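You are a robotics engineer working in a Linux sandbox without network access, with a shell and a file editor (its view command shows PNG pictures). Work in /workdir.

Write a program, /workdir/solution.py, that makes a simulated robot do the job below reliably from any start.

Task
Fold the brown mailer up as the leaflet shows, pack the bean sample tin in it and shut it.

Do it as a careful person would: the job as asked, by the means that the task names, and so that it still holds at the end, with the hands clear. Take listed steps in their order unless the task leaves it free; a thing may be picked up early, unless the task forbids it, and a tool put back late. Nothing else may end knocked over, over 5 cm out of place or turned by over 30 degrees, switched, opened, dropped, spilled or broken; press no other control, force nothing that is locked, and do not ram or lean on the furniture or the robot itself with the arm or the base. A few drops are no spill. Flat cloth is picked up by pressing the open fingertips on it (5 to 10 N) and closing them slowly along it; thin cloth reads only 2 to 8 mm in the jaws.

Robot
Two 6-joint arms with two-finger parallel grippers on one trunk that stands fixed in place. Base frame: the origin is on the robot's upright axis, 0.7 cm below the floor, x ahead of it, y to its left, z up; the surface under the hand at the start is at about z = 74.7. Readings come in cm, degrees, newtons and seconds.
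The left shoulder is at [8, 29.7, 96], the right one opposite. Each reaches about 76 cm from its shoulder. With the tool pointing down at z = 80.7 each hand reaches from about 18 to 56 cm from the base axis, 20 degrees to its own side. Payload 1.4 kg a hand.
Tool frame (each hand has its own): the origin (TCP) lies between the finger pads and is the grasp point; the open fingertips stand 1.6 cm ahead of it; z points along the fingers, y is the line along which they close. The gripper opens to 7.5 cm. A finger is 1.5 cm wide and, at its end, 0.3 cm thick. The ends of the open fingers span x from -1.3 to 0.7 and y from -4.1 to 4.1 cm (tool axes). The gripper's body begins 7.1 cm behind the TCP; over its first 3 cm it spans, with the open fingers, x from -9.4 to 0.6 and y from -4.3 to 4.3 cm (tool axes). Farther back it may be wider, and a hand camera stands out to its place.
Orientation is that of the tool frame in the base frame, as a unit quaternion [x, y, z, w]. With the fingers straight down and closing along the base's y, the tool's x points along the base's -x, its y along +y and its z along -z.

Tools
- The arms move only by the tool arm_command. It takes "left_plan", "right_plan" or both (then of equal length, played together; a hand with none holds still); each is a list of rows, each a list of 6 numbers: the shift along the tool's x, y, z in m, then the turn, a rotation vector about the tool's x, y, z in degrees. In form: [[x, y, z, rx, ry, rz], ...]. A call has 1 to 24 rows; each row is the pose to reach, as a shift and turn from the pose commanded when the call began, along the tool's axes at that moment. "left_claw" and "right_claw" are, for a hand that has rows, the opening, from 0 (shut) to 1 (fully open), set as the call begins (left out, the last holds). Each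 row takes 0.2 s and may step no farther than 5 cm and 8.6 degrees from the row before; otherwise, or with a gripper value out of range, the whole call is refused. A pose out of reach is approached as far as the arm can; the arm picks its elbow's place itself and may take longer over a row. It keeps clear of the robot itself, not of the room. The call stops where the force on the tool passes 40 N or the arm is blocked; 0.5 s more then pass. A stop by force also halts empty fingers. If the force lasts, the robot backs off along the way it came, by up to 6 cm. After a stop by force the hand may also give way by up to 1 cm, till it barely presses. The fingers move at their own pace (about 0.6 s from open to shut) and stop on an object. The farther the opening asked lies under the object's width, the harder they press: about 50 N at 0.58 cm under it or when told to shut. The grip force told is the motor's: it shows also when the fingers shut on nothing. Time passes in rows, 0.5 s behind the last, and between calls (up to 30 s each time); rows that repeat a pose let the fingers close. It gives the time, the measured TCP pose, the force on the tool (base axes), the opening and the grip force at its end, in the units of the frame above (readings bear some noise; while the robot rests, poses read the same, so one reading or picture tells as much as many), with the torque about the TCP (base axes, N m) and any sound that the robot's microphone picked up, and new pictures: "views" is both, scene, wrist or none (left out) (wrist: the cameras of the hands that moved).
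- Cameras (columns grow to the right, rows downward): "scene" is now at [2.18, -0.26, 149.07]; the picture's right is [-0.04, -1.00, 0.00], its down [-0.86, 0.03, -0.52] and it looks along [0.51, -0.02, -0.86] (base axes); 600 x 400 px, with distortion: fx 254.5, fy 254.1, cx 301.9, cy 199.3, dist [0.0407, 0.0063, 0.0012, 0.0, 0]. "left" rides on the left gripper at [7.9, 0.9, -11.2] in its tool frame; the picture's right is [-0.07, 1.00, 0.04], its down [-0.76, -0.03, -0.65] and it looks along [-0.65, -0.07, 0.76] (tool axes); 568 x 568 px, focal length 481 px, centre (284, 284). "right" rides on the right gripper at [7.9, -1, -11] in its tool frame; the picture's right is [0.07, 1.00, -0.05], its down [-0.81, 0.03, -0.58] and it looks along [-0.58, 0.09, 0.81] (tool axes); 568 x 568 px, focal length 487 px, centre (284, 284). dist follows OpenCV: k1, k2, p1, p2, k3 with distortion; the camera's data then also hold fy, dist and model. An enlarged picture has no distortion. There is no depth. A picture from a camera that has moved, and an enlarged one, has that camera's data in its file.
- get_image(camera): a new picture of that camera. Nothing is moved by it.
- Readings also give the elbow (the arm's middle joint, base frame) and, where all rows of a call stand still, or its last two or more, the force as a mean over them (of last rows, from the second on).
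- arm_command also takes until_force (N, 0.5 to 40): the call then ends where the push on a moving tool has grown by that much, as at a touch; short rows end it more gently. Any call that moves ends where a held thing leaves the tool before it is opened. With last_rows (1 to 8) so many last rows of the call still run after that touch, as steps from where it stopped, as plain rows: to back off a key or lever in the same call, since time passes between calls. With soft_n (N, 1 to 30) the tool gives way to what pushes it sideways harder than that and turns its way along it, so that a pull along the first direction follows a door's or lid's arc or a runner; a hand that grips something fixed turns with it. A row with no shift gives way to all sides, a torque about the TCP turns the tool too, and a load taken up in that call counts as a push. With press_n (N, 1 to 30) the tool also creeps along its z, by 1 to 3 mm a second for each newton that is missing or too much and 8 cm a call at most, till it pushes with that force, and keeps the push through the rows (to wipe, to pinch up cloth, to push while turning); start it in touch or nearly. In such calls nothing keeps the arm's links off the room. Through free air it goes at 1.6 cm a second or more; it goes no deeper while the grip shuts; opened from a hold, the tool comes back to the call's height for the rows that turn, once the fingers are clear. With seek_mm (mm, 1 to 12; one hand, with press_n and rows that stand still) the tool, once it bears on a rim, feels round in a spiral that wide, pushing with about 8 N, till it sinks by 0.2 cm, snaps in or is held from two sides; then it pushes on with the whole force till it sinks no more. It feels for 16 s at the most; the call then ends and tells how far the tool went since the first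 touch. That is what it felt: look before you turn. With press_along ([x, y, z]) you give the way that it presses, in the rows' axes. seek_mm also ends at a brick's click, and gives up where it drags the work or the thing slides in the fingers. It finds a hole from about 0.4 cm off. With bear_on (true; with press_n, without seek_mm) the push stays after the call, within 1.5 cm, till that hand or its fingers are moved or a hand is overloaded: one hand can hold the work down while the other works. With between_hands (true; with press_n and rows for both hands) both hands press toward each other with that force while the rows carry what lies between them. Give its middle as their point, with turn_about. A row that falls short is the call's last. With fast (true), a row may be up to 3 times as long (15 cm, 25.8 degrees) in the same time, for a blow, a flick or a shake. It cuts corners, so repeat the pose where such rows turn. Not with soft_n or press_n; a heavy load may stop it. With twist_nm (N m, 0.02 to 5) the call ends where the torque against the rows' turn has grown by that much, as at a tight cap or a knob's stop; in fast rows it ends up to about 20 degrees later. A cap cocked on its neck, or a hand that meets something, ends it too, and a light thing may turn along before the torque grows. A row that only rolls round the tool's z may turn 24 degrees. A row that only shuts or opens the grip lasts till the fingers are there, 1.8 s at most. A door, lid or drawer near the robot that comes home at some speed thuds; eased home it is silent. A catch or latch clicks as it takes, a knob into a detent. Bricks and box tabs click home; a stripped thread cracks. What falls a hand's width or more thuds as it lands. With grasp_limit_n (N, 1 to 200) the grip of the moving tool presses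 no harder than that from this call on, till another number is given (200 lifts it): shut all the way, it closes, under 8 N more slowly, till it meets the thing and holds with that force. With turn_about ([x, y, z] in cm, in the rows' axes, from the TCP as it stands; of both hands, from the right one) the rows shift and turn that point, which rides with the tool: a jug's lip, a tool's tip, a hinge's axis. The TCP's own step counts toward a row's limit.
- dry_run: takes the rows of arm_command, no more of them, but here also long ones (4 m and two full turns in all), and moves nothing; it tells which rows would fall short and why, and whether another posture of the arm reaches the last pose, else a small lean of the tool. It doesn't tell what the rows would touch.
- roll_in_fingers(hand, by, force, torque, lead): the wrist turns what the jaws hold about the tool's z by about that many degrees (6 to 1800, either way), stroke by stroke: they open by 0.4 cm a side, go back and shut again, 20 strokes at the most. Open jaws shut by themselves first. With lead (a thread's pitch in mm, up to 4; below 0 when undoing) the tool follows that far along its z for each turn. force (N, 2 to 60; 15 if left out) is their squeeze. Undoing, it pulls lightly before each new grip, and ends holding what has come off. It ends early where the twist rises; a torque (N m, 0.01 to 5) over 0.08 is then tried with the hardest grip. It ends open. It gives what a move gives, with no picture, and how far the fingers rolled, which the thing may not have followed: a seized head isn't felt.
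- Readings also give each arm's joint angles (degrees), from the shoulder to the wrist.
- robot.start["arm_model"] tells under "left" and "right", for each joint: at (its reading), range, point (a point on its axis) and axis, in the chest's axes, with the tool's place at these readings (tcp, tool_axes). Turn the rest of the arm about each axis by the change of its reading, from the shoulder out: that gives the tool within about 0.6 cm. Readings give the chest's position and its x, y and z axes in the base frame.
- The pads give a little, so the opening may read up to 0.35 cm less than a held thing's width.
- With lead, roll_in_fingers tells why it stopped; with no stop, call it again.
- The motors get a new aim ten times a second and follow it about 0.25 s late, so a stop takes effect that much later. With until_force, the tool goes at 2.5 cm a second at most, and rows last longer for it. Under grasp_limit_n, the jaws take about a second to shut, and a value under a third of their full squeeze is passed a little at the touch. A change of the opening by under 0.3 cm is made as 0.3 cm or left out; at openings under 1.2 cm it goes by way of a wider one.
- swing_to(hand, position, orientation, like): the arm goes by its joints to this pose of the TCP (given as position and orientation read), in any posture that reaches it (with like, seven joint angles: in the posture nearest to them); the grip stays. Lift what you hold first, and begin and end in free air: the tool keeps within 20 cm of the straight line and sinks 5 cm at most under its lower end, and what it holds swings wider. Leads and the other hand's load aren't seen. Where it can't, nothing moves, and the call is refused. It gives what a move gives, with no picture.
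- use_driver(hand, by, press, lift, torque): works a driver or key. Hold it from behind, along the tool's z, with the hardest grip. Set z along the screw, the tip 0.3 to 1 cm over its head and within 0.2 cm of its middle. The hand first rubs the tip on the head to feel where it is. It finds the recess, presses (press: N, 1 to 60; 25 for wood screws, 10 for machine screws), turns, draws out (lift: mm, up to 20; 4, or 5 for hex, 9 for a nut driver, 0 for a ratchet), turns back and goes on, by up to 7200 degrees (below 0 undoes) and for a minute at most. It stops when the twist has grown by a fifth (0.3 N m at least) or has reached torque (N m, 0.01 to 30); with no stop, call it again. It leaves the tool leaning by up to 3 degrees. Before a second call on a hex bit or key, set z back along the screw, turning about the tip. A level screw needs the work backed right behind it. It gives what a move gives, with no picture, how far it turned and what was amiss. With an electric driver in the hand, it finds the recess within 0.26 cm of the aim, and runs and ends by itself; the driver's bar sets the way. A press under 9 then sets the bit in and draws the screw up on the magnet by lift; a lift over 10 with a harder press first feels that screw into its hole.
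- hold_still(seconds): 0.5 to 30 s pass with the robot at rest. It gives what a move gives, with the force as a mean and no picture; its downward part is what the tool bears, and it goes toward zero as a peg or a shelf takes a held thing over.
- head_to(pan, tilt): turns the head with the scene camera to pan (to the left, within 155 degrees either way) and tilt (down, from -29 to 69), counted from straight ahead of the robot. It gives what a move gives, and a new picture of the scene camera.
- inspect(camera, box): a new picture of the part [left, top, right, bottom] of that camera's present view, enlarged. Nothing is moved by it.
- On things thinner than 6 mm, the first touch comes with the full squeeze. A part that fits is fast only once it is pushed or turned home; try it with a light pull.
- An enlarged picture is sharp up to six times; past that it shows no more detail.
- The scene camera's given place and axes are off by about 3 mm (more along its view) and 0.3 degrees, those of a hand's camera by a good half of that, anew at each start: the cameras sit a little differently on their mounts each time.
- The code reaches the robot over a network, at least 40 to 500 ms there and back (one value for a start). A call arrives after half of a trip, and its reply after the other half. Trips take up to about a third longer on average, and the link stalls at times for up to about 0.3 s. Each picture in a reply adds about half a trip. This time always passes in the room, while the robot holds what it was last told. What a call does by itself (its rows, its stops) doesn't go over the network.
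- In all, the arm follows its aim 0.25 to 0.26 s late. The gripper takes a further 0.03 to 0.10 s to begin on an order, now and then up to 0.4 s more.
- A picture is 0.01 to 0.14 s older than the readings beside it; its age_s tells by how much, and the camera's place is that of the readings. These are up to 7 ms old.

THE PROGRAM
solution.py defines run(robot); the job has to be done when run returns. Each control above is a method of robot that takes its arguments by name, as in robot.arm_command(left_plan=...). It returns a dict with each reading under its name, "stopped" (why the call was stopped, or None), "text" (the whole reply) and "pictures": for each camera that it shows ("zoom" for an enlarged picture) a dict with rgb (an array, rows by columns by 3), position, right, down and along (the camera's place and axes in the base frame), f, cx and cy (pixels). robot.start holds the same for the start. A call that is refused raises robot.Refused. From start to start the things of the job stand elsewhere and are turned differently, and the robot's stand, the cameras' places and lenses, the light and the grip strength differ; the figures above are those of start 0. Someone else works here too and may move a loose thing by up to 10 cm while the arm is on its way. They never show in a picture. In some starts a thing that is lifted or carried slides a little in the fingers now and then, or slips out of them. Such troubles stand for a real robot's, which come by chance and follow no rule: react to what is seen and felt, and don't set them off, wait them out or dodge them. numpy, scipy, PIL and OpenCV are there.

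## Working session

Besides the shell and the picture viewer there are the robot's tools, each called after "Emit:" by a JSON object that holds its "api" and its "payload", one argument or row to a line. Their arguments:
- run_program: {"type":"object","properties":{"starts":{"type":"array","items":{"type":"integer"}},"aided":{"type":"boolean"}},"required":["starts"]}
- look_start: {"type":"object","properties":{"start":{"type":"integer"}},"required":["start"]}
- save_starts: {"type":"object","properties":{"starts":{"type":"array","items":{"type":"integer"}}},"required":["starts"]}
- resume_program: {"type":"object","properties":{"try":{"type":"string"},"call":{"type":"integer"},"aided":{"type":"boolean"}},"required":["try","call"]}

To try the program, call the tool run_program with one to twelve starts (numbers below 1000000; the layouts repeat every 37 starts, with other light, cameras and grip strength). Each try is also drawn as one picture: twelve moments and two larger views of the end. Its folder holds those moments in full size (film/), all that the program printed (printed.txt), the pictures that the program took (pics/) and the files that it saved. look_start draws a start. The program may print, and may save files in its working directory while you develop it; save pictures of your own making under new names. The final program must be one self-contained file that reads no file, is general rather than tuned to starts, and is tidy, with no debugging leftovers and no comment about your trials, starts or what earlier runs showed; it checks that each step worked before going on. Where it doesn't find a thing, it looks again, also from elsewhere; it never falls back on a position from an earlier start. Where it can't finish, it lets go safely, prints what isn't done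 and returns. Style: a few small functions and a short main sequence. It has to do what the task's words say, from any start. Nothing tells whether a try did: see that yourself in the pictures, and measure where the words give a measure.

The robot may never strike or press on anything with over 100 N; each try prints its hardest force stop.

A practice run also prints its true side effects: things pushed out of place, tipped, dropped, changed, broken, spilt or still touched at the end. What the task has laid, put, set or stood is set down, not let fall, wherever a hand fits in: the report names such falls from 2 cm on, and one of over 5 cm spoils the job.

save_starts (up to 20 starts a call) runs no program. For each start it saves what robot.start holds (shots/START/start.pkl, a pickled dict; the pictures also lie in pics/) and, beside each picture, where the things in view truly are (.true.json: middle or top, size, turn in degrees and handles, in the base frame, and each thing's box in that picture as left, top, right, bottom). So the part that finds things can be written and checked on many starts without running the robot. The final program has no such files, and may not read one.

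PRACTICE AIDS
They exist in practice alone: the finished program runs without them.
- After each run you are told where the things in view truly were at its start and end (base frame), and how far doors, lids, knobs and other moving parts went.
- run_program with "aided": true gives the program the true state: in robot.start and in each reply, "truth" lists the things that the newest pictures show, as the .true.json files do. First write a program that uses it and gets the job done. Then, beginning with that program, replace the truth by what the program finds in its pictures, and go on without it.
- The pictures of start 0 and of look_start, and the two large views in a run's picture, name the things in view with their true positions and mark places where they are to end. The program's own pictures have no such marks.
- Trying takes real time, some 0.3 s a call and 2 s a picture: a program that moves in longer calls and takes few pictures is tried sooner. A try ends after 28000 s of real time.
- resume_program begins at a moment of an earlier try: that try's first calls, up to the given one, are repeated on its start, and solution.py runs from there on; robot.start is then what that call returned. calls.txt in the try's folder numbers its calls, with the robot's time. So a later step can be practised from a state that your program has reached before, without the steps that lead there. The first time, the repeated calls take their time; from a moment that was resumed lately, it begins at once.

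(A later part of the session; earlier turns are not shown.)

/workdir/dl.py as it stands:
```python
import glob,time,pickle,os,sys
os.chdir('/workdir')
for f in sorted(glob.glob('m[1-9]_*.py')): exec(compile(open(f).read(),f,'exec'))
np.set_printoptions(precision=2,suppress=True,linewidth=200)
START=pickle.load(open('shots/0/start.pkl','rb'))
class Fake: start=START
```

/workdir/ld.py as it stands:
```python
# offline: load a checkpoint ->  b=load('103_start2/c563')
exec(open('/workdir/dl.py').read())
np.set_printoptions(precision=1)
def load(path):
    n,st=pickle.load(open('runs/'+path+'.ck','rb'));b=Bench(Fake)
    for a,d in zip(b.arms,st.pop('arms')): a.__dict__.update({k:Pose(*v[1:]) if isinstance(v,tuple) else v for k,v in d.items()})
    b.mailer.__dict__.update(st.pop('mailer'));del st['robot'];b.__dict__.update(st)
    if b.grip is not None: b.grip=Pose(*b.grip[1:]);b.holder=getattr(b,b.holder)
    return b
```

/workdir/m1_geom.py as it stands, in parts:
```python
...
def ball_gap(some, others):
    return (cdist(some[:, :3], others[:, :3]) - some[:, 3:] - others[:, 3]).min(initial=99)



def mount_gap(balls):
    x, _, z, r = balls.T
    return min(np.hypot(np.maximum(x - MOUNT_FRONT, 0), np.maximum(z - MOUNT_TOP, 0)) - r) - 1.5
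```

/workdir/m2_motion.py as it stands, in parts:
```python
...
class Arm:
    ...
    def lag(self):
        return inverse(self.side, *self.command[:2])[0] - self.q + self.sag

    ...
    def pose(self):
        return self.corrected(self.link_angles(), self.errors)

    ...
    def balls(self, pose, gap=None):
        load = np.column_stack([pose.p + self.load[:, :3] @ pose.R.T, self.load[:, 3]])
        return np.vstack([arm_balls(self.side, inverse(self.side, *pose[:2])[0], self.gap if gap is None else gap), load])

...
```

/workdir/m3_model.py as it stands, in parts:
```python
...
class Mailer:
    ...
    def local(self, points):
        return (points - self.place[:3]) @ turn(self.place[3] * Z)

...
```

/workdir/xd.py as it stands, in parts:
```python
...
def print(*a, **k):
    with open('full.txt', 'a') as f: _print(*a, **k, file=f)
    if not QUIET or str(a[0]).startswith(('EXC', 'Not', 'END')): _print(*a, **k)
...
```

```bash
cd /workdir && grep -c leant runs/10[37]_start*/full.txt | grep -v ':0'; cat runs/107_start*/full.txt | grep '>>' | sed 's/[0-9.]\+/N/g' | cut -c1-150 | sort | uniq -c | sort -rn | head -20; ls runs/107_start8/film runs/107_start8/pics | head -120 | tr '\n' ' '; sed -n '520,532p' runs/107_start8/calls.txt | cut -c1-200
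```

```text
runs/103_start2/full.txt:1
runs/107_start6/full.txt:29
runs/107_start8/full.txt:5
     34   >> the left forearm leant on something, up to N N
     18   >> heard: click, click
      9   >> left hand out of reach, approached as far as the arm can: row N (row N: joint N at its end (N is at the shoulder); short by N cm and N degrees)
      4   >> stopped in row N (right hand): the held thing left the tool; the commanded pose is now the measured one
      1   >> stopped in row N (right hand): the force on the tool passed its limit at N N (the readings are from after the stop); the commanded pose is now th
runs/107_start8/film: 00_0s.png 01_46s.png 02_134s.png 03_213s.png 04_380s.png 05_590s.png 06_819s.png 07_1014s.png 08_1396s.png 09_1717s.png 10_2105s.png 11_2168s.png  runs/107_start8/pics: 000_left.json 000_left.png 000_right.json 000_right.png 000_scene.json 000_scene.png 007_scene.json 007_scene.png 008_zoom.json 008_zoom.png 009_scene.json 009_scene.png 010_zoom.json 010_zoom.png 015_left.json 015_left.png 019_left.json 019_left.png 024_left.json 024_left.png 030_left.json 030_left.png 035_left.json 035_left.png 039_scene.json 039_scene.png 040_zoom.json 040_zoom.png 045_right.json 045_right.png 050_right.json 050_right.png 055_right.json 055_right.png 060_right.json 060_right.png 065_right.json 065_right.png 069_scene.json 069_scene.png 070_zoom.json 070_zoom.png 095_scene.json 095_scene.png 096_zoom.json 096_zoom.png 117_scene.json 117_scene.png 118_zoom.json 118_zoom.png 119_scene.json 119_scene.png 120_zoom.json 120_zoom.png 124_left.json 124_left.png 128_left.json 128_left.png 131_left.json 131_left.png 135_left.json 135_left.png 139_left.json 139_left.png 143_left.json 143_left.png 147_left.json 147_left.png 151_left.json 151_left.png 155_left.json 155_left.png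 160_left.json 160_left.png 164_left.json 164_left.png 168_scene.json 168_scene.png 169_zoom.json 169_zoom.png 173_right.json 173_right.png 176_right.json 176_right.png 181_right.json 181_right.png 185_right.json 185_right.png 189_right.json 189_right.png 193_right.json 193_right.png 196_right.json 196_right.png 201_right.json 201_right.png 205_right.json 205_right.png 210_right.json 210_right.png 214_right.json 214_right.png 217_scene.json 217_scene.png 218_zoom.json 520 1454.5 s arm_command
521 1457.3 s arm_command
522 1457.6 s inspect
523 1472.1 s arm_command
524 1477.5 s arm_command
525 1479.7 s arm_command
526 1481.5 s arm_command
527 1483.6 s arm_command
528 1485.2 s arm_command
529 1488.2 s arm_command
530 1490.5 s arm_command
531 1492.7 s arm_command
532 1495.4 s arm_command
```

```bash
cd /workdir && T=1 W=150 ./ft 107 6 'hold the ears' 'lock the left' | uniq -c | grep -B1 -A1 leant | cut -c5-150 | head -30; grep leant runs/107_start6/full.txt | sort | uniq -c; ls runs/107_start6/film; grep -n '^5[2-6]0 ' runs/107_start6/calls.txt; ls runs/107_start6/pics | grep '^5[0-6].*png'; ls runs/107_start8/pics | grep '^5[0-6].*png'
```

```text
  1  plan lid [.2 .1 .1 0] [(30, 60, -120), (30, 60, -120), (30, 60, -120), (30, 60, -120)]
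  2  >> the left forearm leant on something, up to 12 N
  1  554 ~ x[.1 .3 .2] r tip [.8 6.3 17.8] err [-.2 -.3 -.2] m55 LbackE=105 LfrontE=101 
  1  >> the left forearm leant on something, up to 7 N
  1  555 ~ x[-.1 0 -.4] r tip [1.3 9.1 18.4] err [.3 .4 .6] m59 lid=-13 LbackE=105 LfrontE=101 

  1 ## 561 roll 2031s
  1  >> the left forearm leant on something, up to 9 N
  1  >> the left forearm leant on something, up to 8 N
  1  565 ~ x[-.1 .1 0] r tip [19.2 -2.1 4.1] err [.2 -.1 -0] m40 
  1  >> the left forearm leant on something, up to 8 N
  1  566 ~ x[-.1 .1 -.1] r tip [18 -2 5.4] err [0 0 .1] m41 Router=52 
  1  >> the left forearm leant on something, up to 7 N
  1  567 ~ x[-.1 .2 -.2] r tip [16.7 -2.1 6.3] err [-.1 -.1 .1] m40 Router=62 
  1  >> the left forearm leant on something, up to 7 N
  1  568 ~ x[.1 .4 -.3] r tip [15.2 -2.1 7] err [-.1 -.1 .2] m40 Router=72 
  1  >> the left forearm leant on something, up to 6 N
  1  569 ~ x[.2 .5 -.4] r tip [13.7 -2.1 7.3] err [-.1 -.1 .1] m39 Router=81 
  1  >> the left forearm leant on something, up to 6 N
  1  570 ~ x[.3 .8 -.4] r tip [12.3 -2.3 7.4] err [-.1 -.3 -0] m39 Router=90 
  1  >> the left forearm leant on something, up to 6 N
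  1  571 ~ x[.4 .7 -.5] r tip [12.2 -2 7.6] err [-.1 0 .2] m39 Router=90 
  1  571 up r tip [12.2 -2 7.6] err [-.1 0 .2] m39 Router=90 
  1  >> the left forearm leant on something, up to 6 N
  1  572 push r tip [11.4 -2.2 7.4] err [-.3 -.2 0] m39 Rtop=12 Rinner=9 
  1  >> the left forearm leant on something, up to 6 N
  1  573 push r tip [10.9 -2.4 7.2] err [-.3 -.4 -.1] m40 Rtop=22 Rinner=11 
  1  >> the left forearm leant on something, up to 6 N
  1  574 push r tip [10.1 -2.4 6.6] err [-.3 -.4 -.2] m41 Rtop=46 
  1  >> the left forearm leant on something, up to 4 N
      2   >> the left forearm leant on something, up to 12 N
      6   >> the left forearm leant on something, up to 4 N
      3   >> the left forearm leant on something, up to 5 N
      8   >> the left forearm leant on something, up to 6 N
      6   >> the left forearm leant on something, up to 7 N
      3   >> the left forearm leant on something, up to 8 N
      1   >> the left forearm leant on something, up to 9 N
00_0s.png
01_86s.png
02_190s.png
03_277s.png
04_469s.png
05_636s.png
06_874s.png
07_1202s.png
08_1645s.png
09_1893s.png
10_2162s.png
11_2302s.png
520:520 1510.4 s arm_command
530:530 1534.9 s arm_command
540:540 1561.7 s arm_command
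550:550 1594.8 s arm_command
560:560 1625.8 s arm_command
512_zoom.png
519_zoom.png
537_zoom.png
545_zoom.png
566_zoom.png
552_zoom.png
560_zoom.png
```

```bash
cd /workdir && cat mont.py; python mont.py o.png 2 1 1.3 runs/107_start6/film/08_1645s.png runs/107_start6/pics/566_zoom.png; T=1 W=150 ./ft 107 6 'hold the ears' 'lock the left' | grep -v leant | head -20
```

```text
import sys, numpy as np
from PIL import Image, ImageDraw
def mont(files,out,cols=3,scale=1.0,gain=1.0):
    ims=[Image.open(f).convert('RGB') for f in files]
    ims=[i.resize((int(i.width*scale),int(i.height*scale)),Image.LANCZOS) for i in ims]
    w=max(i.width for i in ims);h=max(i.height for i in ims)
    rows=(len(ims)+cols-1)//cols
    M=Image.new('RGB',(w*cols,h*rows))
    for k,i in enumerate(ims):
        a=np.asarray(i).astype(float)
        g=gain if gain>0 else min(2.5,115/max(1,a.mean()))
        i=Image.fromarray(np.clip(a*g,0,255).astype(np.uint8))
        ImageDraw.Draw(i).text((3,3),files[k].split('/')[-1],fill=(255,255,0))
        M.paste(i,((k%cols)*w,(k//cols)*h))
    M.save(out)
if __name__=='__main__':
    mont(sys.argv[5:],sys.argv[1],int(sys.argv[2]),float(sys.argv[3]),float(sys.argv[4]))
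## 531 hold the ears 1869s
 536 notch l tip [-5.1 4.9 6.7] err [.5 -.3 .7] m24 front=92 LbackE=101 
 537 notch l tip [-5.1 2.7 5.4] err [.5 -1.1 -.5] m24 back=78 
 538 notch l tip [-5.3 1.2 4.7] err [.3 -1.3 -1] m23 back=92 LbackE=97 
 539 notch l tip [-5.3 1.3 4.7] err [.3 0 -.4] m23 
 540 notch l tip [-5.4 -.2 4.1] err [0 .1 -.4] m22 back=90 
 541 notch l tip [-5.4 -.1 4.2] err [0 .2 -.2] m22 
 542 notch l tip [-5.1 .3 4.2] err [.3 .7 -.2] m22 back=89 
 543 notch l tip [-5.2 0 4.2] err [.2 .4 -.2] m22 back=90 
 546 alone l tip [-5 0 4.3] err [.5 .3 -.1] m22 LfrontE=97 
 LOOK 16 moved [0 0 -.8] 
 plan lid [.2 .1 .1 0] [(30, 60, -120), (30, 60, -120), (30, 60, -120), (30, 60, -120)]
 554 ~ x[.1 .3 .2] r tip [.8 6.3 17.8] err [-.2 -.3 -.2] m55 LbackE=105 LfrontE=101 
 555 ~ x[-.1 0 -.4] r tip [1.3 9.1 18.4] err [.3 .4 .6] m59 lid=-13 LbackE=105 LfrontE=101 
 556 ~ x[-.2 .2 .2] r tip [1.1 10.5 16.6] err [.1 -.3 -.6] m63 lid=-22 LbackE=106 LfrontE=101 
 557 ~ x[-.3 .4 .3] r tip [1.1 10.7 17.1] err [.1 -.1 -.2] m63 lid=-22 LbackE=106 LfrontE=101 
 557 top r tip [1.1 10.7 17.1] err [.1 -.1 -.2] m63 lid=-22 LbackE=106 LfrontE=101 
 LOOK 17 moved [0 0 -.3] lid=-8 
## 561 roll 2031s
 565 ~ x[-.1 .1 0] r tip [19.2 -2.1 4.1] err [.2 -.1 -0] m40 
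```

View /workdir/o.png

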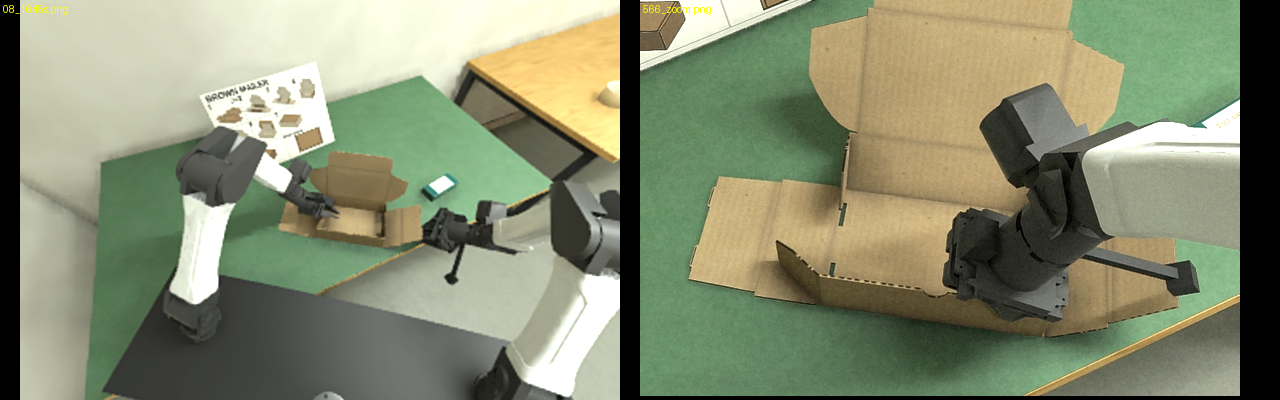

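```bash
cd /workdir && python -c "
import pickle,numpy as np
np.set_printoptions(precision=1,suppress=True,linewidth=200)
from ld import *
for c in ('c531','c547','c561'):
    import glob
    try: b=load('107_start6/'+c)
    except Exception as e: print(c,e); continue
    print(c,b.reply['text'][:1500] if c=='c561' else '')
    print(b.mailer.local(b.left.pose().p), b.left.q, b.left.lag(), b.left.gap, b.mailer.place)
    B=b.left.balls(b.left.pose()); print('fence',ball_gap(B,b.fence),'mount',mount_gap(B))
"; ls runs/107_start6/*.ck | tr '\n' ' ' | sed 's/runs.107_start6.//g'
```

```text
c531 
[-54.1 -21.7  34.5] [-60.  -15.2  95.1  71.8  90.2  -0. ] [-0.5 -0.5 -1.   1.6  0.7 -1.2] 0.0 [ 42.6   1.9  73.8 -87. ]
fence 43.57380357900634 mount 17.52262708150309
c547 [Errno 2] No such file or directory: 'runs/107_start6/c547.ck'
c561 t: 1625.8
left_position: [43.36, 7.5, 77.11]
left_orientation: [-0.605, 0.74, -0.243, -0.163]
left_ft_force: [-1.9, 0.9, 20.1]
left_torque: [0.72, -0.07, -0.02]
left_finger_gap: 1.14
left_finger_force: 0.1
left_joint angles: [14.4, 44.5, 0.0, 108.5, 14.1, 58.2, 96.7]
left_elbow: [25.78, 24.89, 114.8]
right_position: [19.07, -52.14, 108.63]
right_orientation: [0.482, 0.841, -0.122, 0.214]
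right_ft_force: [2.3, 0.8, -4.0]
right_torque: [-0.1, 0.03, -0.1]
right_finger_gap: 0.0
right_finger_force: 38.4
right_joint angles: [-59.5, -15.1, 0.0, 94.6, 72.0, 90.0, 0.2]
right_elbow: [3.51, -25.8, 121.51]
right joints allow a turn about the tool's z of: [130.0, -120.0]
chest position: [-0.01, 0.01, 96.0]
chest axes: [[1.0, 0.0, 0.0003], [0.0, 1.0, 0.0001], [-0.0003, -0.0001, 1.0]]
head pan, tilt: [11.9, 56.0]
[-4.4 -0.   4.4] [ 14.3  44.2 108.8  14.1  58.2  96.5] [ 0.6  5.7  3.1  6.2  9.9 -0.3] 1.14 [ 42.7   1.9  73.8 -87.8]
fence 22.502886443360786 mount 17.17029445394492
c116.ck c135.ck c150.ck c169.ck c274.ck c300.ck c321.ck c337.ck c345.ck c397.ck c424.ck c445.ck c461.ck c467.ck c512.ck c531.ck c561.ck c602.ck c625.ck c670.ck c689.ck c718.ck c744.ck c76.ck c761.ck c776.ck c799.ck c97.ck 
```

```bash
cd /workdir && VI=1 W=200 ./ft 107 10 'fold the tuck' | head -40; echo; grep -E 'station|slide|  tin|Trying|## .* (pack|slide)' runs/107_start12/full.txt | sed 's/  */ /g' | cut -c1-220; for s in 0 4 6 8 16 17 19; do echo "== $s"; VI=1 W=200 ./ft 107 $s 'fold the tuck' | grep -E 'LOOK|pressed| top ' | cut -c1-150; done
```

```text
## 653 tuck 2246s
## 653 hold the ridge 2246s
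 655 ridge l tip [-10.5 1 6] err [-.1 -.5 -.5] m57 
 LOOK 22 moved [0 0 -.2] | vision 581 [0 0 .2] tuck 8/0 Rwing 116/92
 661 pinched .21 r tip [6.7 6.1 22.3] err [-.1 0 .1] m18 tuck=8 
 663 top r tip [6.6 6.1 18.9] err [-.2 .1 -.4] m9 back=87 lid=-7 tuck=97 
 LOOK 23 moved [0 0 -.1] back=89 lid=-1 tuck=50 | vision 475 [.1 0 .1] Rwing 116/92
## 669 lid 2315s
 plan tuck [.5 .4 .2 .2 .1 .6 1.7] [(15, 30, -20), (15, 30, -20), (15, 30, -20), (15, 30, -20)]
 680 top r tip [.1 -7.7 9.7] err [.1 0 -.3] m49 back=91 lid=9 
 LOOK 24 moved [-.1 0 -.1] back=90 tuck=43 | vision 415 [.1 0 .1] Rwing 116/92
## 684 lid 2377s
 plan tuck [.4 .3 .2 .1 .1 .1 .1] [(30, 15, -100), (30, 15, -100), (30, 15, -100), (30, 30, -120)]
 694 top r tip [0 -7.7 10.6] err [-.4 .3 .3] m61 back=91 lid=20 tuck=50 
 LOOK 25 moved [-.1 0 -.1] back=89 lid=17 tuck=38 | vision 376 [.1 0 .1] Rwing 116/92
## 698 lid 2436s
 >> stopped in row 4 (right hand): the held thing left the tool; the commanded pose is now the measured one
 >> stopped in row 8 (right hand): the held thing left the tool; the commanded pose is now the measured one
 713 push r tip [-3 -4 7.5] err [0 -.4 -.3] m54 back=90 lid=78 tuck=99 
 714 push r tip [-3.1 -4.1 6.9] err [-.1 -.2 -.5] m41 lid=86 tuck=93 
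 715 push r tip [-3 -4.2 6.5] err [0 .9 -.1] m35 lid=90 tuck=90 
 716 push r tip [-3.1 -4.3 6.5] err [-.1 .8 -.1] m35 
 SWING right [-.5 -.7 1.1 1 .9 1.1]
 LOOK 26 moved [-.1 .1 .3] | vision 386 [0 -.1 -.3] Rwing 116/92
 SWING left [-1.7 .3 -1 1.2 -.3 -1.1]

station [ 41. 2. 73.4 -90. ] blank [ 44.1 1.1 73.4 -33.6] tin [ 72.2 -33.6 73.4 7.8] edge 36 20
## 551 pack the tin 1832s
 slide right 0 [ 72.2 -33.6 73.4 7.8] [ 72.2 -33.6 76.8] [ 48. -22. 76.8] [ 48. -22.] [-0.1 0.7 -0.7] 1.2 1.1
Trying to pack the tin: the fingers did not land on what they were to slide
## 562 pack the tin 1847s
 slide right 0 [ 81.4 -30.9 73.4 8.3] [ 81.4 -30.9 76.8] [ 48. -22. 76.8] [ 48. -22.] [-0.1 -0.8 -0.5] 0.0 1.1
## 579 pack the tin 1874s
 slide right 0 [ 76.7 -29.6 73.4 4.9] [ 76.7 -29.6 76.8] [ 48. -22. 76.8] [ 48. -22.] [-0.1 0.8 -0.5] 1.1 1.1
## 596 pack the tin 1897s
 tin [ 61.5 -25.4 73.4 8.7] None
Trying to pack the tin: the tin is not where it was
## 605 pack the tin 1911s
 tin [ 61.5 -25.4 73.4 8.8] None
Trying to pack the tin: the tin is not where it was
## 613 pack the tin 1922s
 tin [ 61.5 -25.4 73.4 8.7] None
Trying to pack the tin: the tin is not where it was
## 621 pack the tin 1933s
 tin [ 61.5 -25.4 73.4 8.7] None
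Trying to pack the tin: the tin is not where it was
== 0
 LOOK 22 moved [0 0 -.3] | vision 616 [0 0 .3] tuck 6/0 Rwing 120/94
 659 top r tip [7 6.3 19.4] err [.2 .3 .1] m7 back=87 lid=-5 tuck=95 
 LOOK 23 moved [0 0 -.3] back=89 lid=-1 tuck=49 | vision 514 [.1 0 .3] Rwing 120/94
 677 top r tip [.1 -7.8 9.6] err [.1 0 -.3] m54 back=91 lid=58 tuck=83 
 LOOK 24 moved [-.1 0 -.3] back=90 lid=31 tuck=49 | vision 321 [.2 .1 .1] Rwing 120/94
 LOOK 25 moved [-.1 -.1 0] | vision 397 [0 0 -0] Rwing 120/94
 707 pressed l tip [-.8 -3.7 6.2] err [-.8 -.3 -.3] m47 
 LOOK 26 moved [0 0 -.1] | vision 401 [-.1 0 .1] Rwing 120/94
== 4
 LOOK 30 moved [0 0 .2] | vision 605 [0 0 .1] tuck 6/-0
 763 top r tip [6.9 6.3 19.1] err [.1 .3 -.2] m7 back=87 lid=-7 tuck=97 
 LOOK 31 moved [0 0 .1] back=89 lid=-1 tuck=50 | vision 505 [.1 0 -.3] 
 780 top r tip [-.7 -7.5 9.9] err [-.7 .3 -.1] m55 back=91 lid=19 tuck=53 
 LOOK 32 moved [-.1 0 .1] back=90 lid=16 tuck=38 | vision 400 [.1 0 -.1] 
 LOOK 33 moved [0 0 .3] | vision 393 [-.1 0 -.3] 
 810 pressed l tip [-.6 -4 6.3] err [-.6 -.6 -.2] m47 
 LOOK 34 moved [0 .1 .1] | vision 397 [-.1 -.1 .1] 
== 6
 LOOK 25 moved [0 -.1 -.3] | vision 589 [0 .1 .3] tuck 5/0 Lwing 104/93
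 755 top r tip [7.2 6.5 19] err [.4 .4 -.2] m6 back=87 lid=-7 tuck=96 
 LOOK 26 moved [0 -.1 -.2] back=89 lid=-1 tuck=50 | vision 488 [.1 .1 .2] Lwing 104/93
 772 top r tip [-.1 -7.7 10] err [-.1 .1 0] m56 back=91 lid=53 tuck=86 
 LOOK 27 moved [-.1 -.1 -.2] back=90 lid=28 tuck=50 | vision 307 [.1 .1 .2] Lwing 104/93
 LOOK 28 moved [-.1 -.1 -.5] | vision 386 [-.1 0 .5] Lwing 104/93
 802 pressed l tip [-.8 -3.8 6] err [-.8 -.3 -.5] m45 
 LOOK 29 moved [.1 0 -.4] | vision 394 [-.2 0 .4] tuck 113/89 Lwing 104/93
== 8
 LOOK 27 moved [0 0 -.1] | vision 608 [0 0 .1] 
 726 top r tip [6.8 6.1 19.2] err [0 .1 -0] m1 back=88 lid=-6 tuck=94 
 LOOK 28 moved [0 0 -.1] back=89 lid=-2 tuck=49 | vision 506 [0 0 .1] 
 744 top r tip [-.3 -7.7 10] err [-.3 0 0] m43 back=91 lid=50 tuck=90 
 LOOK 29 moved [0 0 -.1] back=90 lid=20 tuck=51 | vision 383 [0 0 .1] 
 LOOK 30 moved [0 0 -.1] | vision 405 [0 0 .1] 
 774 pressed l tip [-1.1 -4.5 6] err [-1.1 -1.1 -.5] m49 
 LOOK 31 moved [0 0 .1] | vision 404 [-.1 0 -.1] 
== 16
 LOOK 21 moved [0 0 -.1] | vision 580 [0 0 .1] tuck 6/-1
 647 top r tip [7 6.1 19.1] err [.2 .1 -.1] m10 back=87 lid=-6 tuck=96 
 LOOK 22 moved [0 .1 .1] back=89 lid=-1 tuck=49 | vision 476 [0 -.1 -.4] 
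 664 top r tip [-.1 -7.8 10.1] err [-.1 0 .1] m52 back=91 lid=54 tuck=82 
 LOOK 23 moved [0 .1 .4] back=90 lid=29 tuck=49 | vision 299 [.1 -.1 .1] 
 LOOK 24 moved [-.1 .1 -.1] | vision 381 [0 -.1 .1] 
 693 pressed l tip [-.9 -4.4 6.1] err [-.9 -1 -.5] m51 
 LOOK 25 moved [0 .1 .2] | vision 380 [-.2 -.1 -.2] tuck 113/88
== 17
 LOOK 30 moved [0 0 .2] | vision 668 [0 0 -.2] 
 800 top r tip [6.7 6.2 19.2] err [-.1 .2 -.1] m1 lid=-8 tuck=95 
 LOOK 31 moved [0 0 .2] back=90 tuck=49 | vision 532 [0 0 -.4] 
 818 top r tip [0 -7.8 10] err [0 0 .1] m39 back=91 lid=58 tuck=77 
 LOOK 32 moved [0 0 .4] back=90 lid=31 tuck=49 | vision 303 [0 0 -.4] 
 LOOK 33 moved [0 0 .4] back=90 | vision 408 [-.1 0 .1] tuck 113/90
 848 pressed l tip [-.5 -4.3 6.2] err [-.5 -.9 -.3] m47 
 LOOK 34 moved [.1 0 -.1] | vision 404 [-.1 0 -.1] tuck 111/88
== 19
 LOOK 21 moved [-.1 0 -.3] | vision 608 [.1 0 .3] tuck 5/-0
 698 top r tip [7 6.1 19.1] err [.2 .1 -.2] m8 back=87 lid=-6 tuck=96 
 LOOK 22 moved [0 0 -.1] back=89 lid=-1 tuck=49 | vision 500 [0 0 .1] 
 715 top r tip [-.2 -7.9 9.9] err [-.2 -.1 -0] m55 back=91 lid=50 tuck=88 
 LOOK 23 moved [0 0 -.1] back=90 lid=22 tuck=49 | vision 359 [0 0 .1] 
 LOOK 24 moved [0 0 -.1] | vision 389 [0 0 .1] 
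 745 pressed l tip [-.8 -4.2 6] err [-.8 -.7 -.6] m45 
 LOOK 25 moved [0 0 -.1] | vision 391 [-.2 0 .1] 
```

```bash
cd /workdir && T=1 W=200 ./ft 107 10 '## 669' '## 698' | cut -c1-120;  T=1 W=200 ./ft 107 16 'plan tuck' 'LOOK 24' | cut -c1-120; grep -A45 '^def spot_tin' m4_vision.py; ls runs/107_start12/pics | grep png | tail -32 | tr '\n' ' '
```

```text
## 669 lid 2315s
 plan tuck [.5 .4 .2 .2 .1 .6 1.7] [(15, 30, -20), (15, 30, -20), (15, 30, -20), (15, 30, -20)]
 674 ~ x[-.2 .4 .3] r tip [4.2 3.5 21] err [.2 -.4 -.3] m33 back=91 lid=5 
 675 ~ x[-.5 .6 .6] r tip [3.7 .3 19.8] err [.3 -.2 -.3] m45 back=91 lid=13 tuck=65 
 676 ~ x[-1.3 .3 .7] r tip [3.4 -2 18.2] err [.9 .4 -.1] m53 back=91 lid=22 tuck=71 
 677 ~ x[-1.5 -.1 .7] r tip [1.8 -4.5 15.9] err [.3 .4 -.1] m53 back=91 lid=27 tuck=83 
 678 ~ x[-1.3 -.2 .9] r tip [.3 -6.5 12.9] err [-.3 .1 -.2] m51 back=91 lid=9 
 679 ~ x[-.9 -.7 .7] r tip [-.4 -7.2 10.2] err [-.4 .5 .3] m49 back=91 lid=9 
 680 ~ x[-1 -.7 .9] r tip [.1 -7.7 9.7] err [.1 0 -.3] m49 back=91 lid=9 
 680 top r tip [.1 -7.7 9.7] err [.1 0 -.3] m49 back=91 lid=9 
 LOOK 24 moved [-.1 0 -.1] back=90 tuck=43 
## 684 lid 2377s
 plan tuck [.4 .3 .2 .1 .1 .1 .1] [(30, 15, -100), (30, 15, -100), (30, 15, -100), (30, 30, -120)]
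 688 ~ x[-.1 .2 .2] r tip [4.1 1.7 20.8] err [.1 -.2 -.2] m30 lid=12 
 689 ~ x[-.5 .6 .7] r tip [4.1 -1.3 19.1] err [.4 -.4 -.5] m42 back=91 lid=23 tuck=52 
 690 ~ x[-1.3 .5 .9] r tip [3.7 -3.3 17.5] err [.9 0 -.3] m53 back=91 lid=31 tuck=60 
 691 ~ x[-1.5 .3 .8] r tip [2.4 -5.1 15.7] err [.3 .3 .1] m59 back=91 lid=36 tuck=71 
 692 ~ x[-1.6 .5 1] r tip [1.4 -7.2 12.9] err [.1 -.3 -.1] m63 back=91 lid=45 tuck=75 
 693 ~ x[-1.3 .3 .7] r tip [0 -7.7 10.7] err [-.4 .3 .3] m61 back=91 lid=20 tuck=50 
 694 ~ x[-.9 0 .4] r tip [0 -7.7 10.6] err [-.4 .3 .3] m61 back=91 lid=20 tuck=50 
 694 top r tip [0 -7.7 10.6] err [-.4 .3 .3] m61 back=91 lid=20 tuck=50 
 LOOK 25 moved [-.1 0 -.1] back=89 lid=17 tuck=38 
## 698 lid 2436s
 plan tuck [.5 .4 .3 .2 .1 .6 1.6] [(15, 30, -20), (15, 30, -20), (15, 30, -20), (15, 30, -20)]
 658 ~ x[-.2 .1 .5] r tip [4.3 3.8 20.8] err [.3 -.2 -.6] m33 back=91 lid=6 
 659 ~ x[-.3 .3 .9] r tip [3.5 .4 19.7] err [.1 -.2 -.5] m46 back=91 lid=15 tuck=62 
 660 ~ x[-1 -.1 1.1] r tip [3.3 -1.9 18.1] err [.8 .4 -.2] m53 back=91 lid=24 tuck=67 
 661 ~ x[-1.3 -.2 1.2] r tip [1.9 -4.7 15.9] err [.3 .1 -.1] m57 back=91 lid=33 tuck=73 
 662 ~ x[-1.2 -.4 .8] r tip [.6 -6.5 13.6] err [-.1 .2 .4] m54 back=91 lid=40 tuck=79 
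 663 ~ x[-1.4 -.2 .8] r tip [.2 -8 10] err [.2 -.1 0] m52 back=91 lid=55 tuck=82 
 664 ~ x[-1.3 -.2 .7] r tip [-.1 -7.8 10.1] err [-.1 0 .1] m52 back=91 lid=54 tuck=82 
 664 top r tip [-.1 -7.8 10.1] err [-.1 0 .1] m52 back=91 lid=54 tuck=82 
 LOOK 23 moved [0 .1 .4] back=90 lid=29 tuck=49 
## 668 lid 2305s
 673 ~ x[0 .1 .6] r tip [-2.9 -4.1 16.9] err [.1 -.1 -.6] m56 lid=44 tuck=53 
 674 ~ x[0 -.1 .3] r tip [-2.9 -4.4 14.1] err [.1 .2 .3] m65 lid=50 tuck=75 
 675 ~ x[0 0 .2] r tip [-2.8 -3.9 12.8] err [.2 -.1 .2] m65 lid=52 tuck=92 
 676 ~ x[0 .2 .3] r tip [-2.9 -3.7 12] err [.1 -.2 -.1] m65 lid=55 tuck=101 
 677 ~ x[0 .2 .1] r tip [-2.9 -3.2 11.7] err [.1 .1 .2] m66 lid=56 tuck=109 
 678 ~ x[0 0 -.1] r tip [-2.9 -3.3 10.7] err [.1 .2 .2] m68 lid=61 tuck=113 
 679 ~ x[0 -.2 -.1] r tip [-2.9 -3.4 9.3] err [.1 .2 -0] m70 lid=67 tuck=114 
 680 ~ x[0 -.5 -.1] r tip [-2.8 -3.6 8.3] err [.2 .3 0] m72 lid=69 tuck=112 
 681 push r tip [-2.9 -3.7 7.8] err [.1 -.1 -.1] m57 back=90 lid=77 tuck=104 
 682 push r tip [-3 -4 7] err [0 -.1 -.3] m43 back=90 lid=86 tuck=93 
 683 push r tip [-3 -4.2 6.7] err [0 .9 .1] m36 lid=90 tuck=90 
 684 push r tip [-3.1 -4.3 6.7] err [-.1 .8 .1] m36 
 LOOK 24 moved [-.1 .1 -.1] 
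def spot_tin(pic, table):
    """The likeliest places of the tin in a wide picture, by its pale label between the dark teal ends."""
    def weights(points):
        along, across = abs(points[..., 0]), abs(points[..., 1])
        return (along < 3.3) & (across < 1.8), (abs(along - 5.2) < .9) & (across < 2.4)
    red, green, blue = np.moveaxis(np.log(blur(from_above(pic, table + TIN[2]), .5) + 8), -1, 0)
    teal = (green + blue) / 2 - red
    pale = cv2.morphologyEx(np.minimum(red, blue + .2), cv2.MORPH_TOPHAT, np.ones((15, 15)))
    teal = cv2.morphologyEx(teal, cv2.MORPH_TOPHAT, np.ones((19, 19)))
    found = matches(np.minimum(pale, .6) - np.minimum(teal, .6), weights, 7, range(0, 180, 10))
    return [np.array([x, y, table, yaw]) for match, x, y, yaw in islice(found, 4) if match > .45]


def fit_tin(pic, place):
    """The tin's exact place from its label in a close picture, or None."""
    def colour(points):
        return np.log([sample(channel, project(pic, points)) + 8 for channel in np.moveaxis(blur(pic['rgb'], 1), -1, 0)])
    grid = np.stack(np.meshgrid(*[np.arange(-100, 101) / 10] * 2, [TIN[2]]), -1)[:, :, 0] + place[:3]
    light = colour(grid)
    label = np.percentile(light[:, 80:121, 80:121], 80, (1, 2))
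    pale = cv2.morphologyEx(np.uint8(light[0] > label[0] - .5), cv2.MORPH_OPEN, np.ones((3, 3)))
    for contour in cv2.findContours(pale, cv2.RETR_LIST, cv2.CHAIN_APPROX_SIMPLE)[0]:
        middle, sides, yaw = cv2.minAreaRect(contour)
        found = np.array([*grid[0, 0, :2] + np.array(middle) / 10, place[2], yaw + 90 * (sides[1] > sides[0])])
        if norm(np.sort(sides) / 10 - LABEL) < .8:
            red, _, blue = label[:, None] - colour(Mailer(found).world(np.array([[5, 0, TIN[2]], [-5, 0, TIN[2]]])))
            if np.minimum(blue, red - blue).max() > .3:
                return found
    return None


def map_table(pic, mailer):
    """The table's front and right edges (inward normals and offsets), and balls that fence off the leaflet."""
    red = redness(from_above(pic, mailer.place[2]))
    distance = blank_distance(mailer.local(PLAN))
    table, card = np.percentile(red[abs(distance - 4) < 2], 40), np.median(red[distance < -1])
    green = cv2.morphologyEx(np.uint8(red < .75 * table + .25 * card), cv2.MORPH_OPEN, np.ones((7, 7)))
    _, labels = cv2.connectedComponents(green | np.uint8(distance < 2))
    top = (labels == np.median(labels[distance < 0])) & (green > 0)
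    points = PLAN[top]

    def support(way):
        return np.sum((points @ way < (points @ way).min() + 1) & (points[:, 0] > MOUNT_SHADOW + 2))
    inward = max((turn(angle * Z) @ U for angle in np.arange(-35, 80, .5)), key=support)
    offset = (points @ inward).min() - .5
    normals = np.column_stack([inward, np.cross(Z, inward)])
536_zoom.png 543_zoom.png 558_zoom.png 602_zoom.png 603_scene.png 604_zoom.png 613_zoom.png 614_scene.png 615_zoom.png 630_zoom.png 631_scene.png 632_zoom.png 647_zoom.png 648_scene.png 649_zoom.png 653_right.png 656_zoom.png 657_scene.png 658_zoom.png 661_right.png 664_zoom.png 665_scene.png 666_zoom.png 669_right.png 672_zoom.png 673_scene.png 674_zoom.png 677_right.png 680_zoom.png 681_scene.png 682_zoom.png 683_scene.png 
```

```bash
cd /workdir && for s in 0 4 6 8 10 16 17 19; do ls runs/107_start$s/pics/*_right.png | tail -1; done | tr '\n' ' ' > /tmp/l; python mont.py o.png 5 .5 1 runs/107_start12/pics/653_right.png $(cat /tmp/l); grep -h '^  tin' runs/107_start*/full.txt | sed 's/  */ /g'
```

```text
 tin [ 46. -44.1 74.8 3. ] [ 46. -44. 74.8 2.9]
 tin [ 62.4 -17.6 73.7 177.6] [ 62.1 -17.6 73.7 177.7]
 tin [ 61.5 -25.4 73.4 8.7] None
 tin [ 61.5 -25.4 73.4 8.8] None
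 tin [ 61.5 -25.4 73.4 8.7] None
 tin [ 61.5 -25.4 73.4 8.7] None
 tin [ 64.4 -13.5 73.9 174.3] [ 64.3 -13.6 73.9 174.6]
 tin [ 56.9 -24. 74.3 87.7] [ 57.3 -24. 74.3 88.2]
 tin [ 60.3 -19.4 74.4 1.4] [ 60. -19.4 74.4 1.5]
 tin [ 54.3 -27.5 74.5 91.6] [ 54.4 -27.2 74.5 90.9]
 tin [ 63.6 -27.1 73.8 135. ] [ 63.8 -27.4 73.8 135. ]
 tin [ 56.4 -23.6 73.5 13. ] [ 56.4 -23.6 73.5 12.9]
```

View /workdir/o.png

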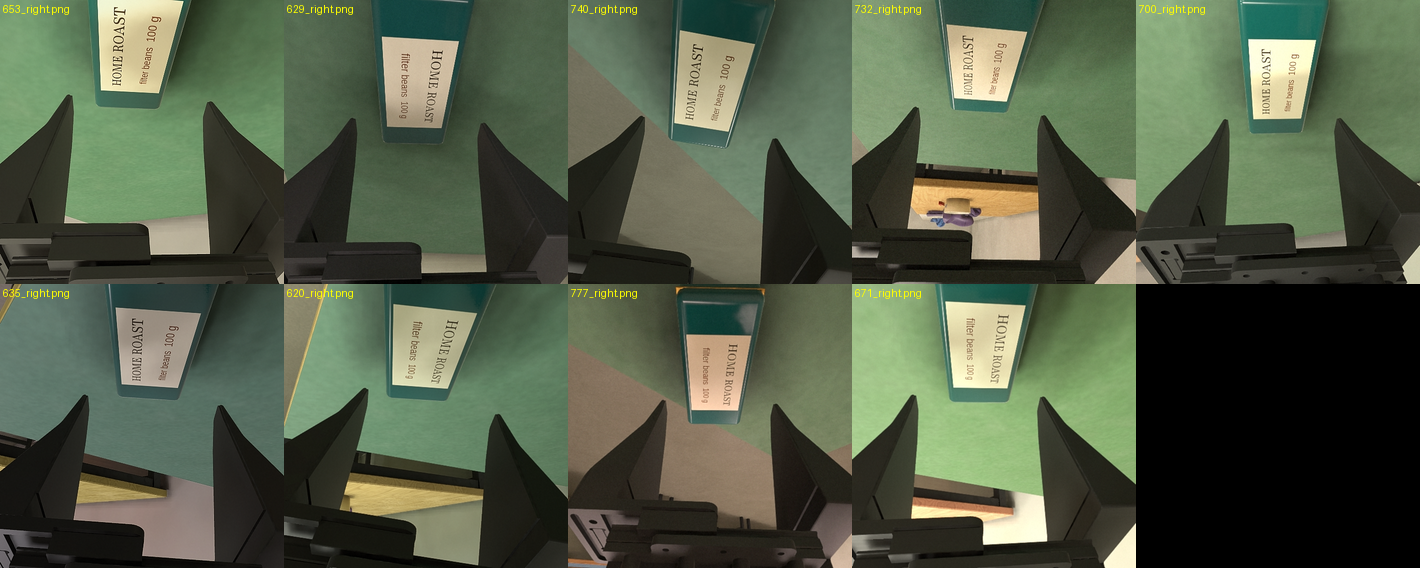

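```bash
cd /workdir && python -c "
import pickle,numpy as np
np.set_printoptions(precision=1,suppress=True,linewidth=200)
L=pickle.load(open('runs/107_start1/log.pkl','rb'))
for l in L[-16:-5]: print(l[0],l[1],l[2],l[3],l[5])
"; grep -h -A0 ' out [lr] ' runs/10[37]_start*/full.txt | sed 's/  */ /g' | cut -c1-100; grep -h ' creased ' runs/10[37]_start*/full.txt | grep -o '[LR]outer.*' | sed 's/[LR]//g; s/outer=//; s/top=//; s/inner=//' | tr '\n' ';'
```

```text
-1 True [24.6 77.9 35.6 55.1 67.7 55.1] [25.3 85.1 39.2 59.2 78.2 50.3] [3.3, 0.0, 19.2]
1 True [ 12.6  54.2  48.3  92.2  53.3 -75.4] [  9.9  54.5  44.7  83.4  47.7 -70.8] [-24.6, 2.2, -6.1]
-1 True [24.4 77.8 36.  54.4 66.9 58. ] [25.6 85.2 39.3 59.9 77.7 50.3] [7.8, 1.9, 19.4]
1 False [ 11.5  53.6  49.3  88.   50.7 -72.7] [ 13.   54.7  48.7  88.   54.2 -76.2] [4.7, -0.5, 0.5]
1 False [ 11.5  53.5  49.5  87.9  50.6 -72.7] [  7.7  54.1  28.1  87.3  55.4 -82.2] [5.5, -0.5, -0.1]
-1 True [24.6 76.5 32.3 59.2 68.3 56. ] [24.5 72.8 32.1 59.8 68.1 55.2] [3.7, 1.8, -3.5]
1 False [ 11.5  53.5  49.5  87.9  50.6 -72.7] [-59.8 -15.3  95.5  70.7  90.9   0.3] [5.9, -1.2, 0.2]
-1 True [24.7 76.4 33.9 58.8 68.2 57.1] [24.7 76.3 32.6 58.9 68.3 56.4] [3.3, 0.1, -1.1]
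-1 True [22.1 69.  28.1 73.9 68.3 54.7] [21.9 65.3 28.1 74.2 67.7 53.4] [0.3, 1.5, -2.4]
1 False [ 11.5  53.5  49.5  87.9  50.6 -72.7] [-59.8 -15.3  95.5  70.7  90.9   0.3] [6.2, -0.1, 0.8]
1 False [ 11.5  53.5  49.5  87.9  50.6 -72.7] [-59.8 -15.3  95.5  70.7  90.9   0.3] [5.8, -0.3, 0.2]
 492 out r tip [15.5 -2.8 4.1] err [ 1.1 -0.8 -0.7] m40 Router=42 Rtop=113 Rinner=3 RbackE=84 
--
 555 out l tip [-13.9 -2.7 5.1] err [ 0.5 -0.7 0.3] m40 Louter=61 Ltop=104 Linner=3 LbackE=87 
--
 495 out r tip [13.2 -2.2 5.4] err [-1.2 -0.2 0.6] m46 Router=65 Rtop=99 Rinner=8 RbackE=86 
--
 562 out l tip [-14.5 -2.7 4.6] err [-0. -0.7 -0.1] m31 Louter=45 Ltop=110 Linner=5 LbackE=85 
--
 452 out r tip [13.5 -2.4 5.2] err [-0.9 -0.4 0.5] m42 Router=63 Rtop=99 Rinner=8 RbackE=86 
--
 534 out l tip [-15.1 -2.4 4.3] err [-0.7 -0.4 -0.5] m30 Louter=42 Ltop=111 Linner=5 LbackE=84 Lfron
--
 496 out r tip [15.9 -2.1 4. ] err [ 1.5 -0.1 -0.8] m46 Router=36 Rtop=116 Rinner=3 RbackE=85 
--
 560 out l tip [-13.2 -2.5 5.3] err [ 1.2 -0.5 0.5] m36 Louter=66 Ltop=100 Linner=6 LbackE=87 Lfront
--
 549 out r tip [16. -2.7 3.8] err [ 1.5 -0.7 -1. ] m45 Router=35 Rtop=115 Rinner=4 RbackE=84 
--
 541 out r tip [16.6 -2.7 3.4] err [ 2.1 -0.7 -1.4] m46 Router=25 Rtop=116 Rinner=7 
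--
 465 out r tip [14.1 -2. 5. ] err [-0.3 -0. 0.3] m42 Router=56 Rtop=105 Rinner=5 
--
 536 out l tip [-13.4 -2.4 5.1] err [ 1. -0.4 0.3] m40 Louter=57 Ltop=104 Linner=6 LbackE=86 LfrontE
--
 456 out r tip [13.9 -2.3 5.2] err [-0.5 -0.3 0.4] m49 Router=58 Rtop=104 Rinner=4 RbackE=86 
--
 532 out l tip [-13.8 -2.3 5.1] err [ 0.7 -0.3 0.3] m37 Louter=55 Ltop=104 Linner=6 LbackE=86 
--
 455 out r tip [13.6 -2.2 5.3] err [-0.9 -0.2 0.5] m45 Router=60 Rtop=102 Rinner=6 RbackE=86 LbackE=
--
 524 out l tip [-14.1 -2.4 4.8] err [ 0.4 -0.4 0. ] m34 Louter=54 Ltop=106 Linner=5 LbackE=86 Lfront
--
 466 out r tip [14. -2.1 5.2] err [-0.5 -0.1 0.5] m42 Router=58 Rtop=100 Rinner=10 
--
 547 out l tip [-15.7 -1.3 4.9] err [-1.3 0.7 0.1] m39 Louter=56 Ltop=109 Linner=-1 LbackE=86 
--
 488 out r tip [15.7 -2.6 3.7] err [ 1.3 -0.6 -1.1] m46 back=88 Router=33 Rtop=114 Rinner=5 RbackE=8
--
 551 out l tip [-14.2 -2.5 4.8] err [ 0.3 -0.5 0. ] m37 Louter=52 Ltop=106 Linner=6 LbackE=86 
--
 442 out r tip [16.8 -2.5 3. ] err [ 2.4 -0.5 -1.8] m46 Router=21 Rtop=120 Rinner=6 RbackE=85 
--
 524 out l tip [-14.3 -2.3 4.9] err [ 0.2 -0.3 0.2] m38 Louter=51 Ltop=106 Linner=5 LbackE=86 
--
 472 out r tip [17.1 -2.7 2.4] err [ 2.6 -0.7 -2.3] m47 Router=15 Rtop=122 Rinner=7 RbackE=82 
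--
 534 out l tip [-12.7 -3.1 5.2] err [ 1.7 -1.1 0.5] m35 Louter=70 Ltop=97 LbackE=88 LfrontE=89 
--
 602 out r tip [14.2 -2.6 4.8] err [-0.2 -0.6 0. ] m40 back=87 Router=54 Rtop=105 Rinner=5 RbackE=85
--
 684 out l tip [-15.4 -1.3 5. ] err [-0.9 0.7 0.2] m39 back=87 Louter=59 Ltop=107 Linner=-0 LbackE=8
--
 466 out r tip [13.6 -2.4 5.3] err [-0.9 -0.4 0.6] m47 Router=62 Rtop=102 Rinner=5 RbackE=86 
--
 522 out r tip [14.3 -2.4 4.9] err [-0.2 -0.4 0.1] m42 Router=54 Rtop=106 Rinner=4 
--
 585 out l tip [-13.2 -2.6 5.3] err [ 1.2 -0.6 0.5] m38 Louter=72 Ltop=100 Linner=3 LbackE=88 
--
 587 out r tip [15.7 -2.4 3.9] err [ 1.3 -0.4 -0.9] m42 Router=33 Rtop=115 Rinner=5 RbackE=84 
--
 650 out l tip [-13.2 -2.5 5.6] err [ 1.2 -0.5 0.8] m40 Louter=75 Ltop=99 Linner=2 LbackE=88 
--
 579 out r tip [16.1 -2.5 3.7] err [ 1.7 -0.5 -1.1] m43 Router=33 Rtop=116 Rinner=4 
--
 643 out l tip [-13.3 -2.5 5.2] err [ 1.2 -0.5 0.5] m45 Louter=66 Ltop=101 Linner=5 LbackE=88 Lfront
--
 459 out r tip [11.8 -2.4 5.4] err [-2.5 -0.4 1.3] m39 back=85 Rtop=79 Rinner=17 
--
 610 out l tip [-13.5 -2.3 5.3] err [ 1. -0.3 0.5] m32 Louter=61 Ltop=102 Linner=6 LbackE=87 LfrontE
51 58 ;51 53 3 ;51 54 4 ;48 60 2 ;40 67 ;51 56 2 ;43 62 2 ;46 60 2 ;51 55 2 ;49 58 2 ;51 55 2 ;49 57 2 ;51 56 2 ;49 59 2 ;51 53 5 ;51 58 ;39 66 2 ;41 66 2 ;48 57 2 ;41 63 2 backE=85 ;51 55 2 ;42 63 2 backE=82 ;55 68 ;51 54 2 ;51 57 2 ;51 57 ;49 59 2 ;51 56 ;40 66 ;51 57 2 ;56 46 10 ;51 57 2 ;
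```

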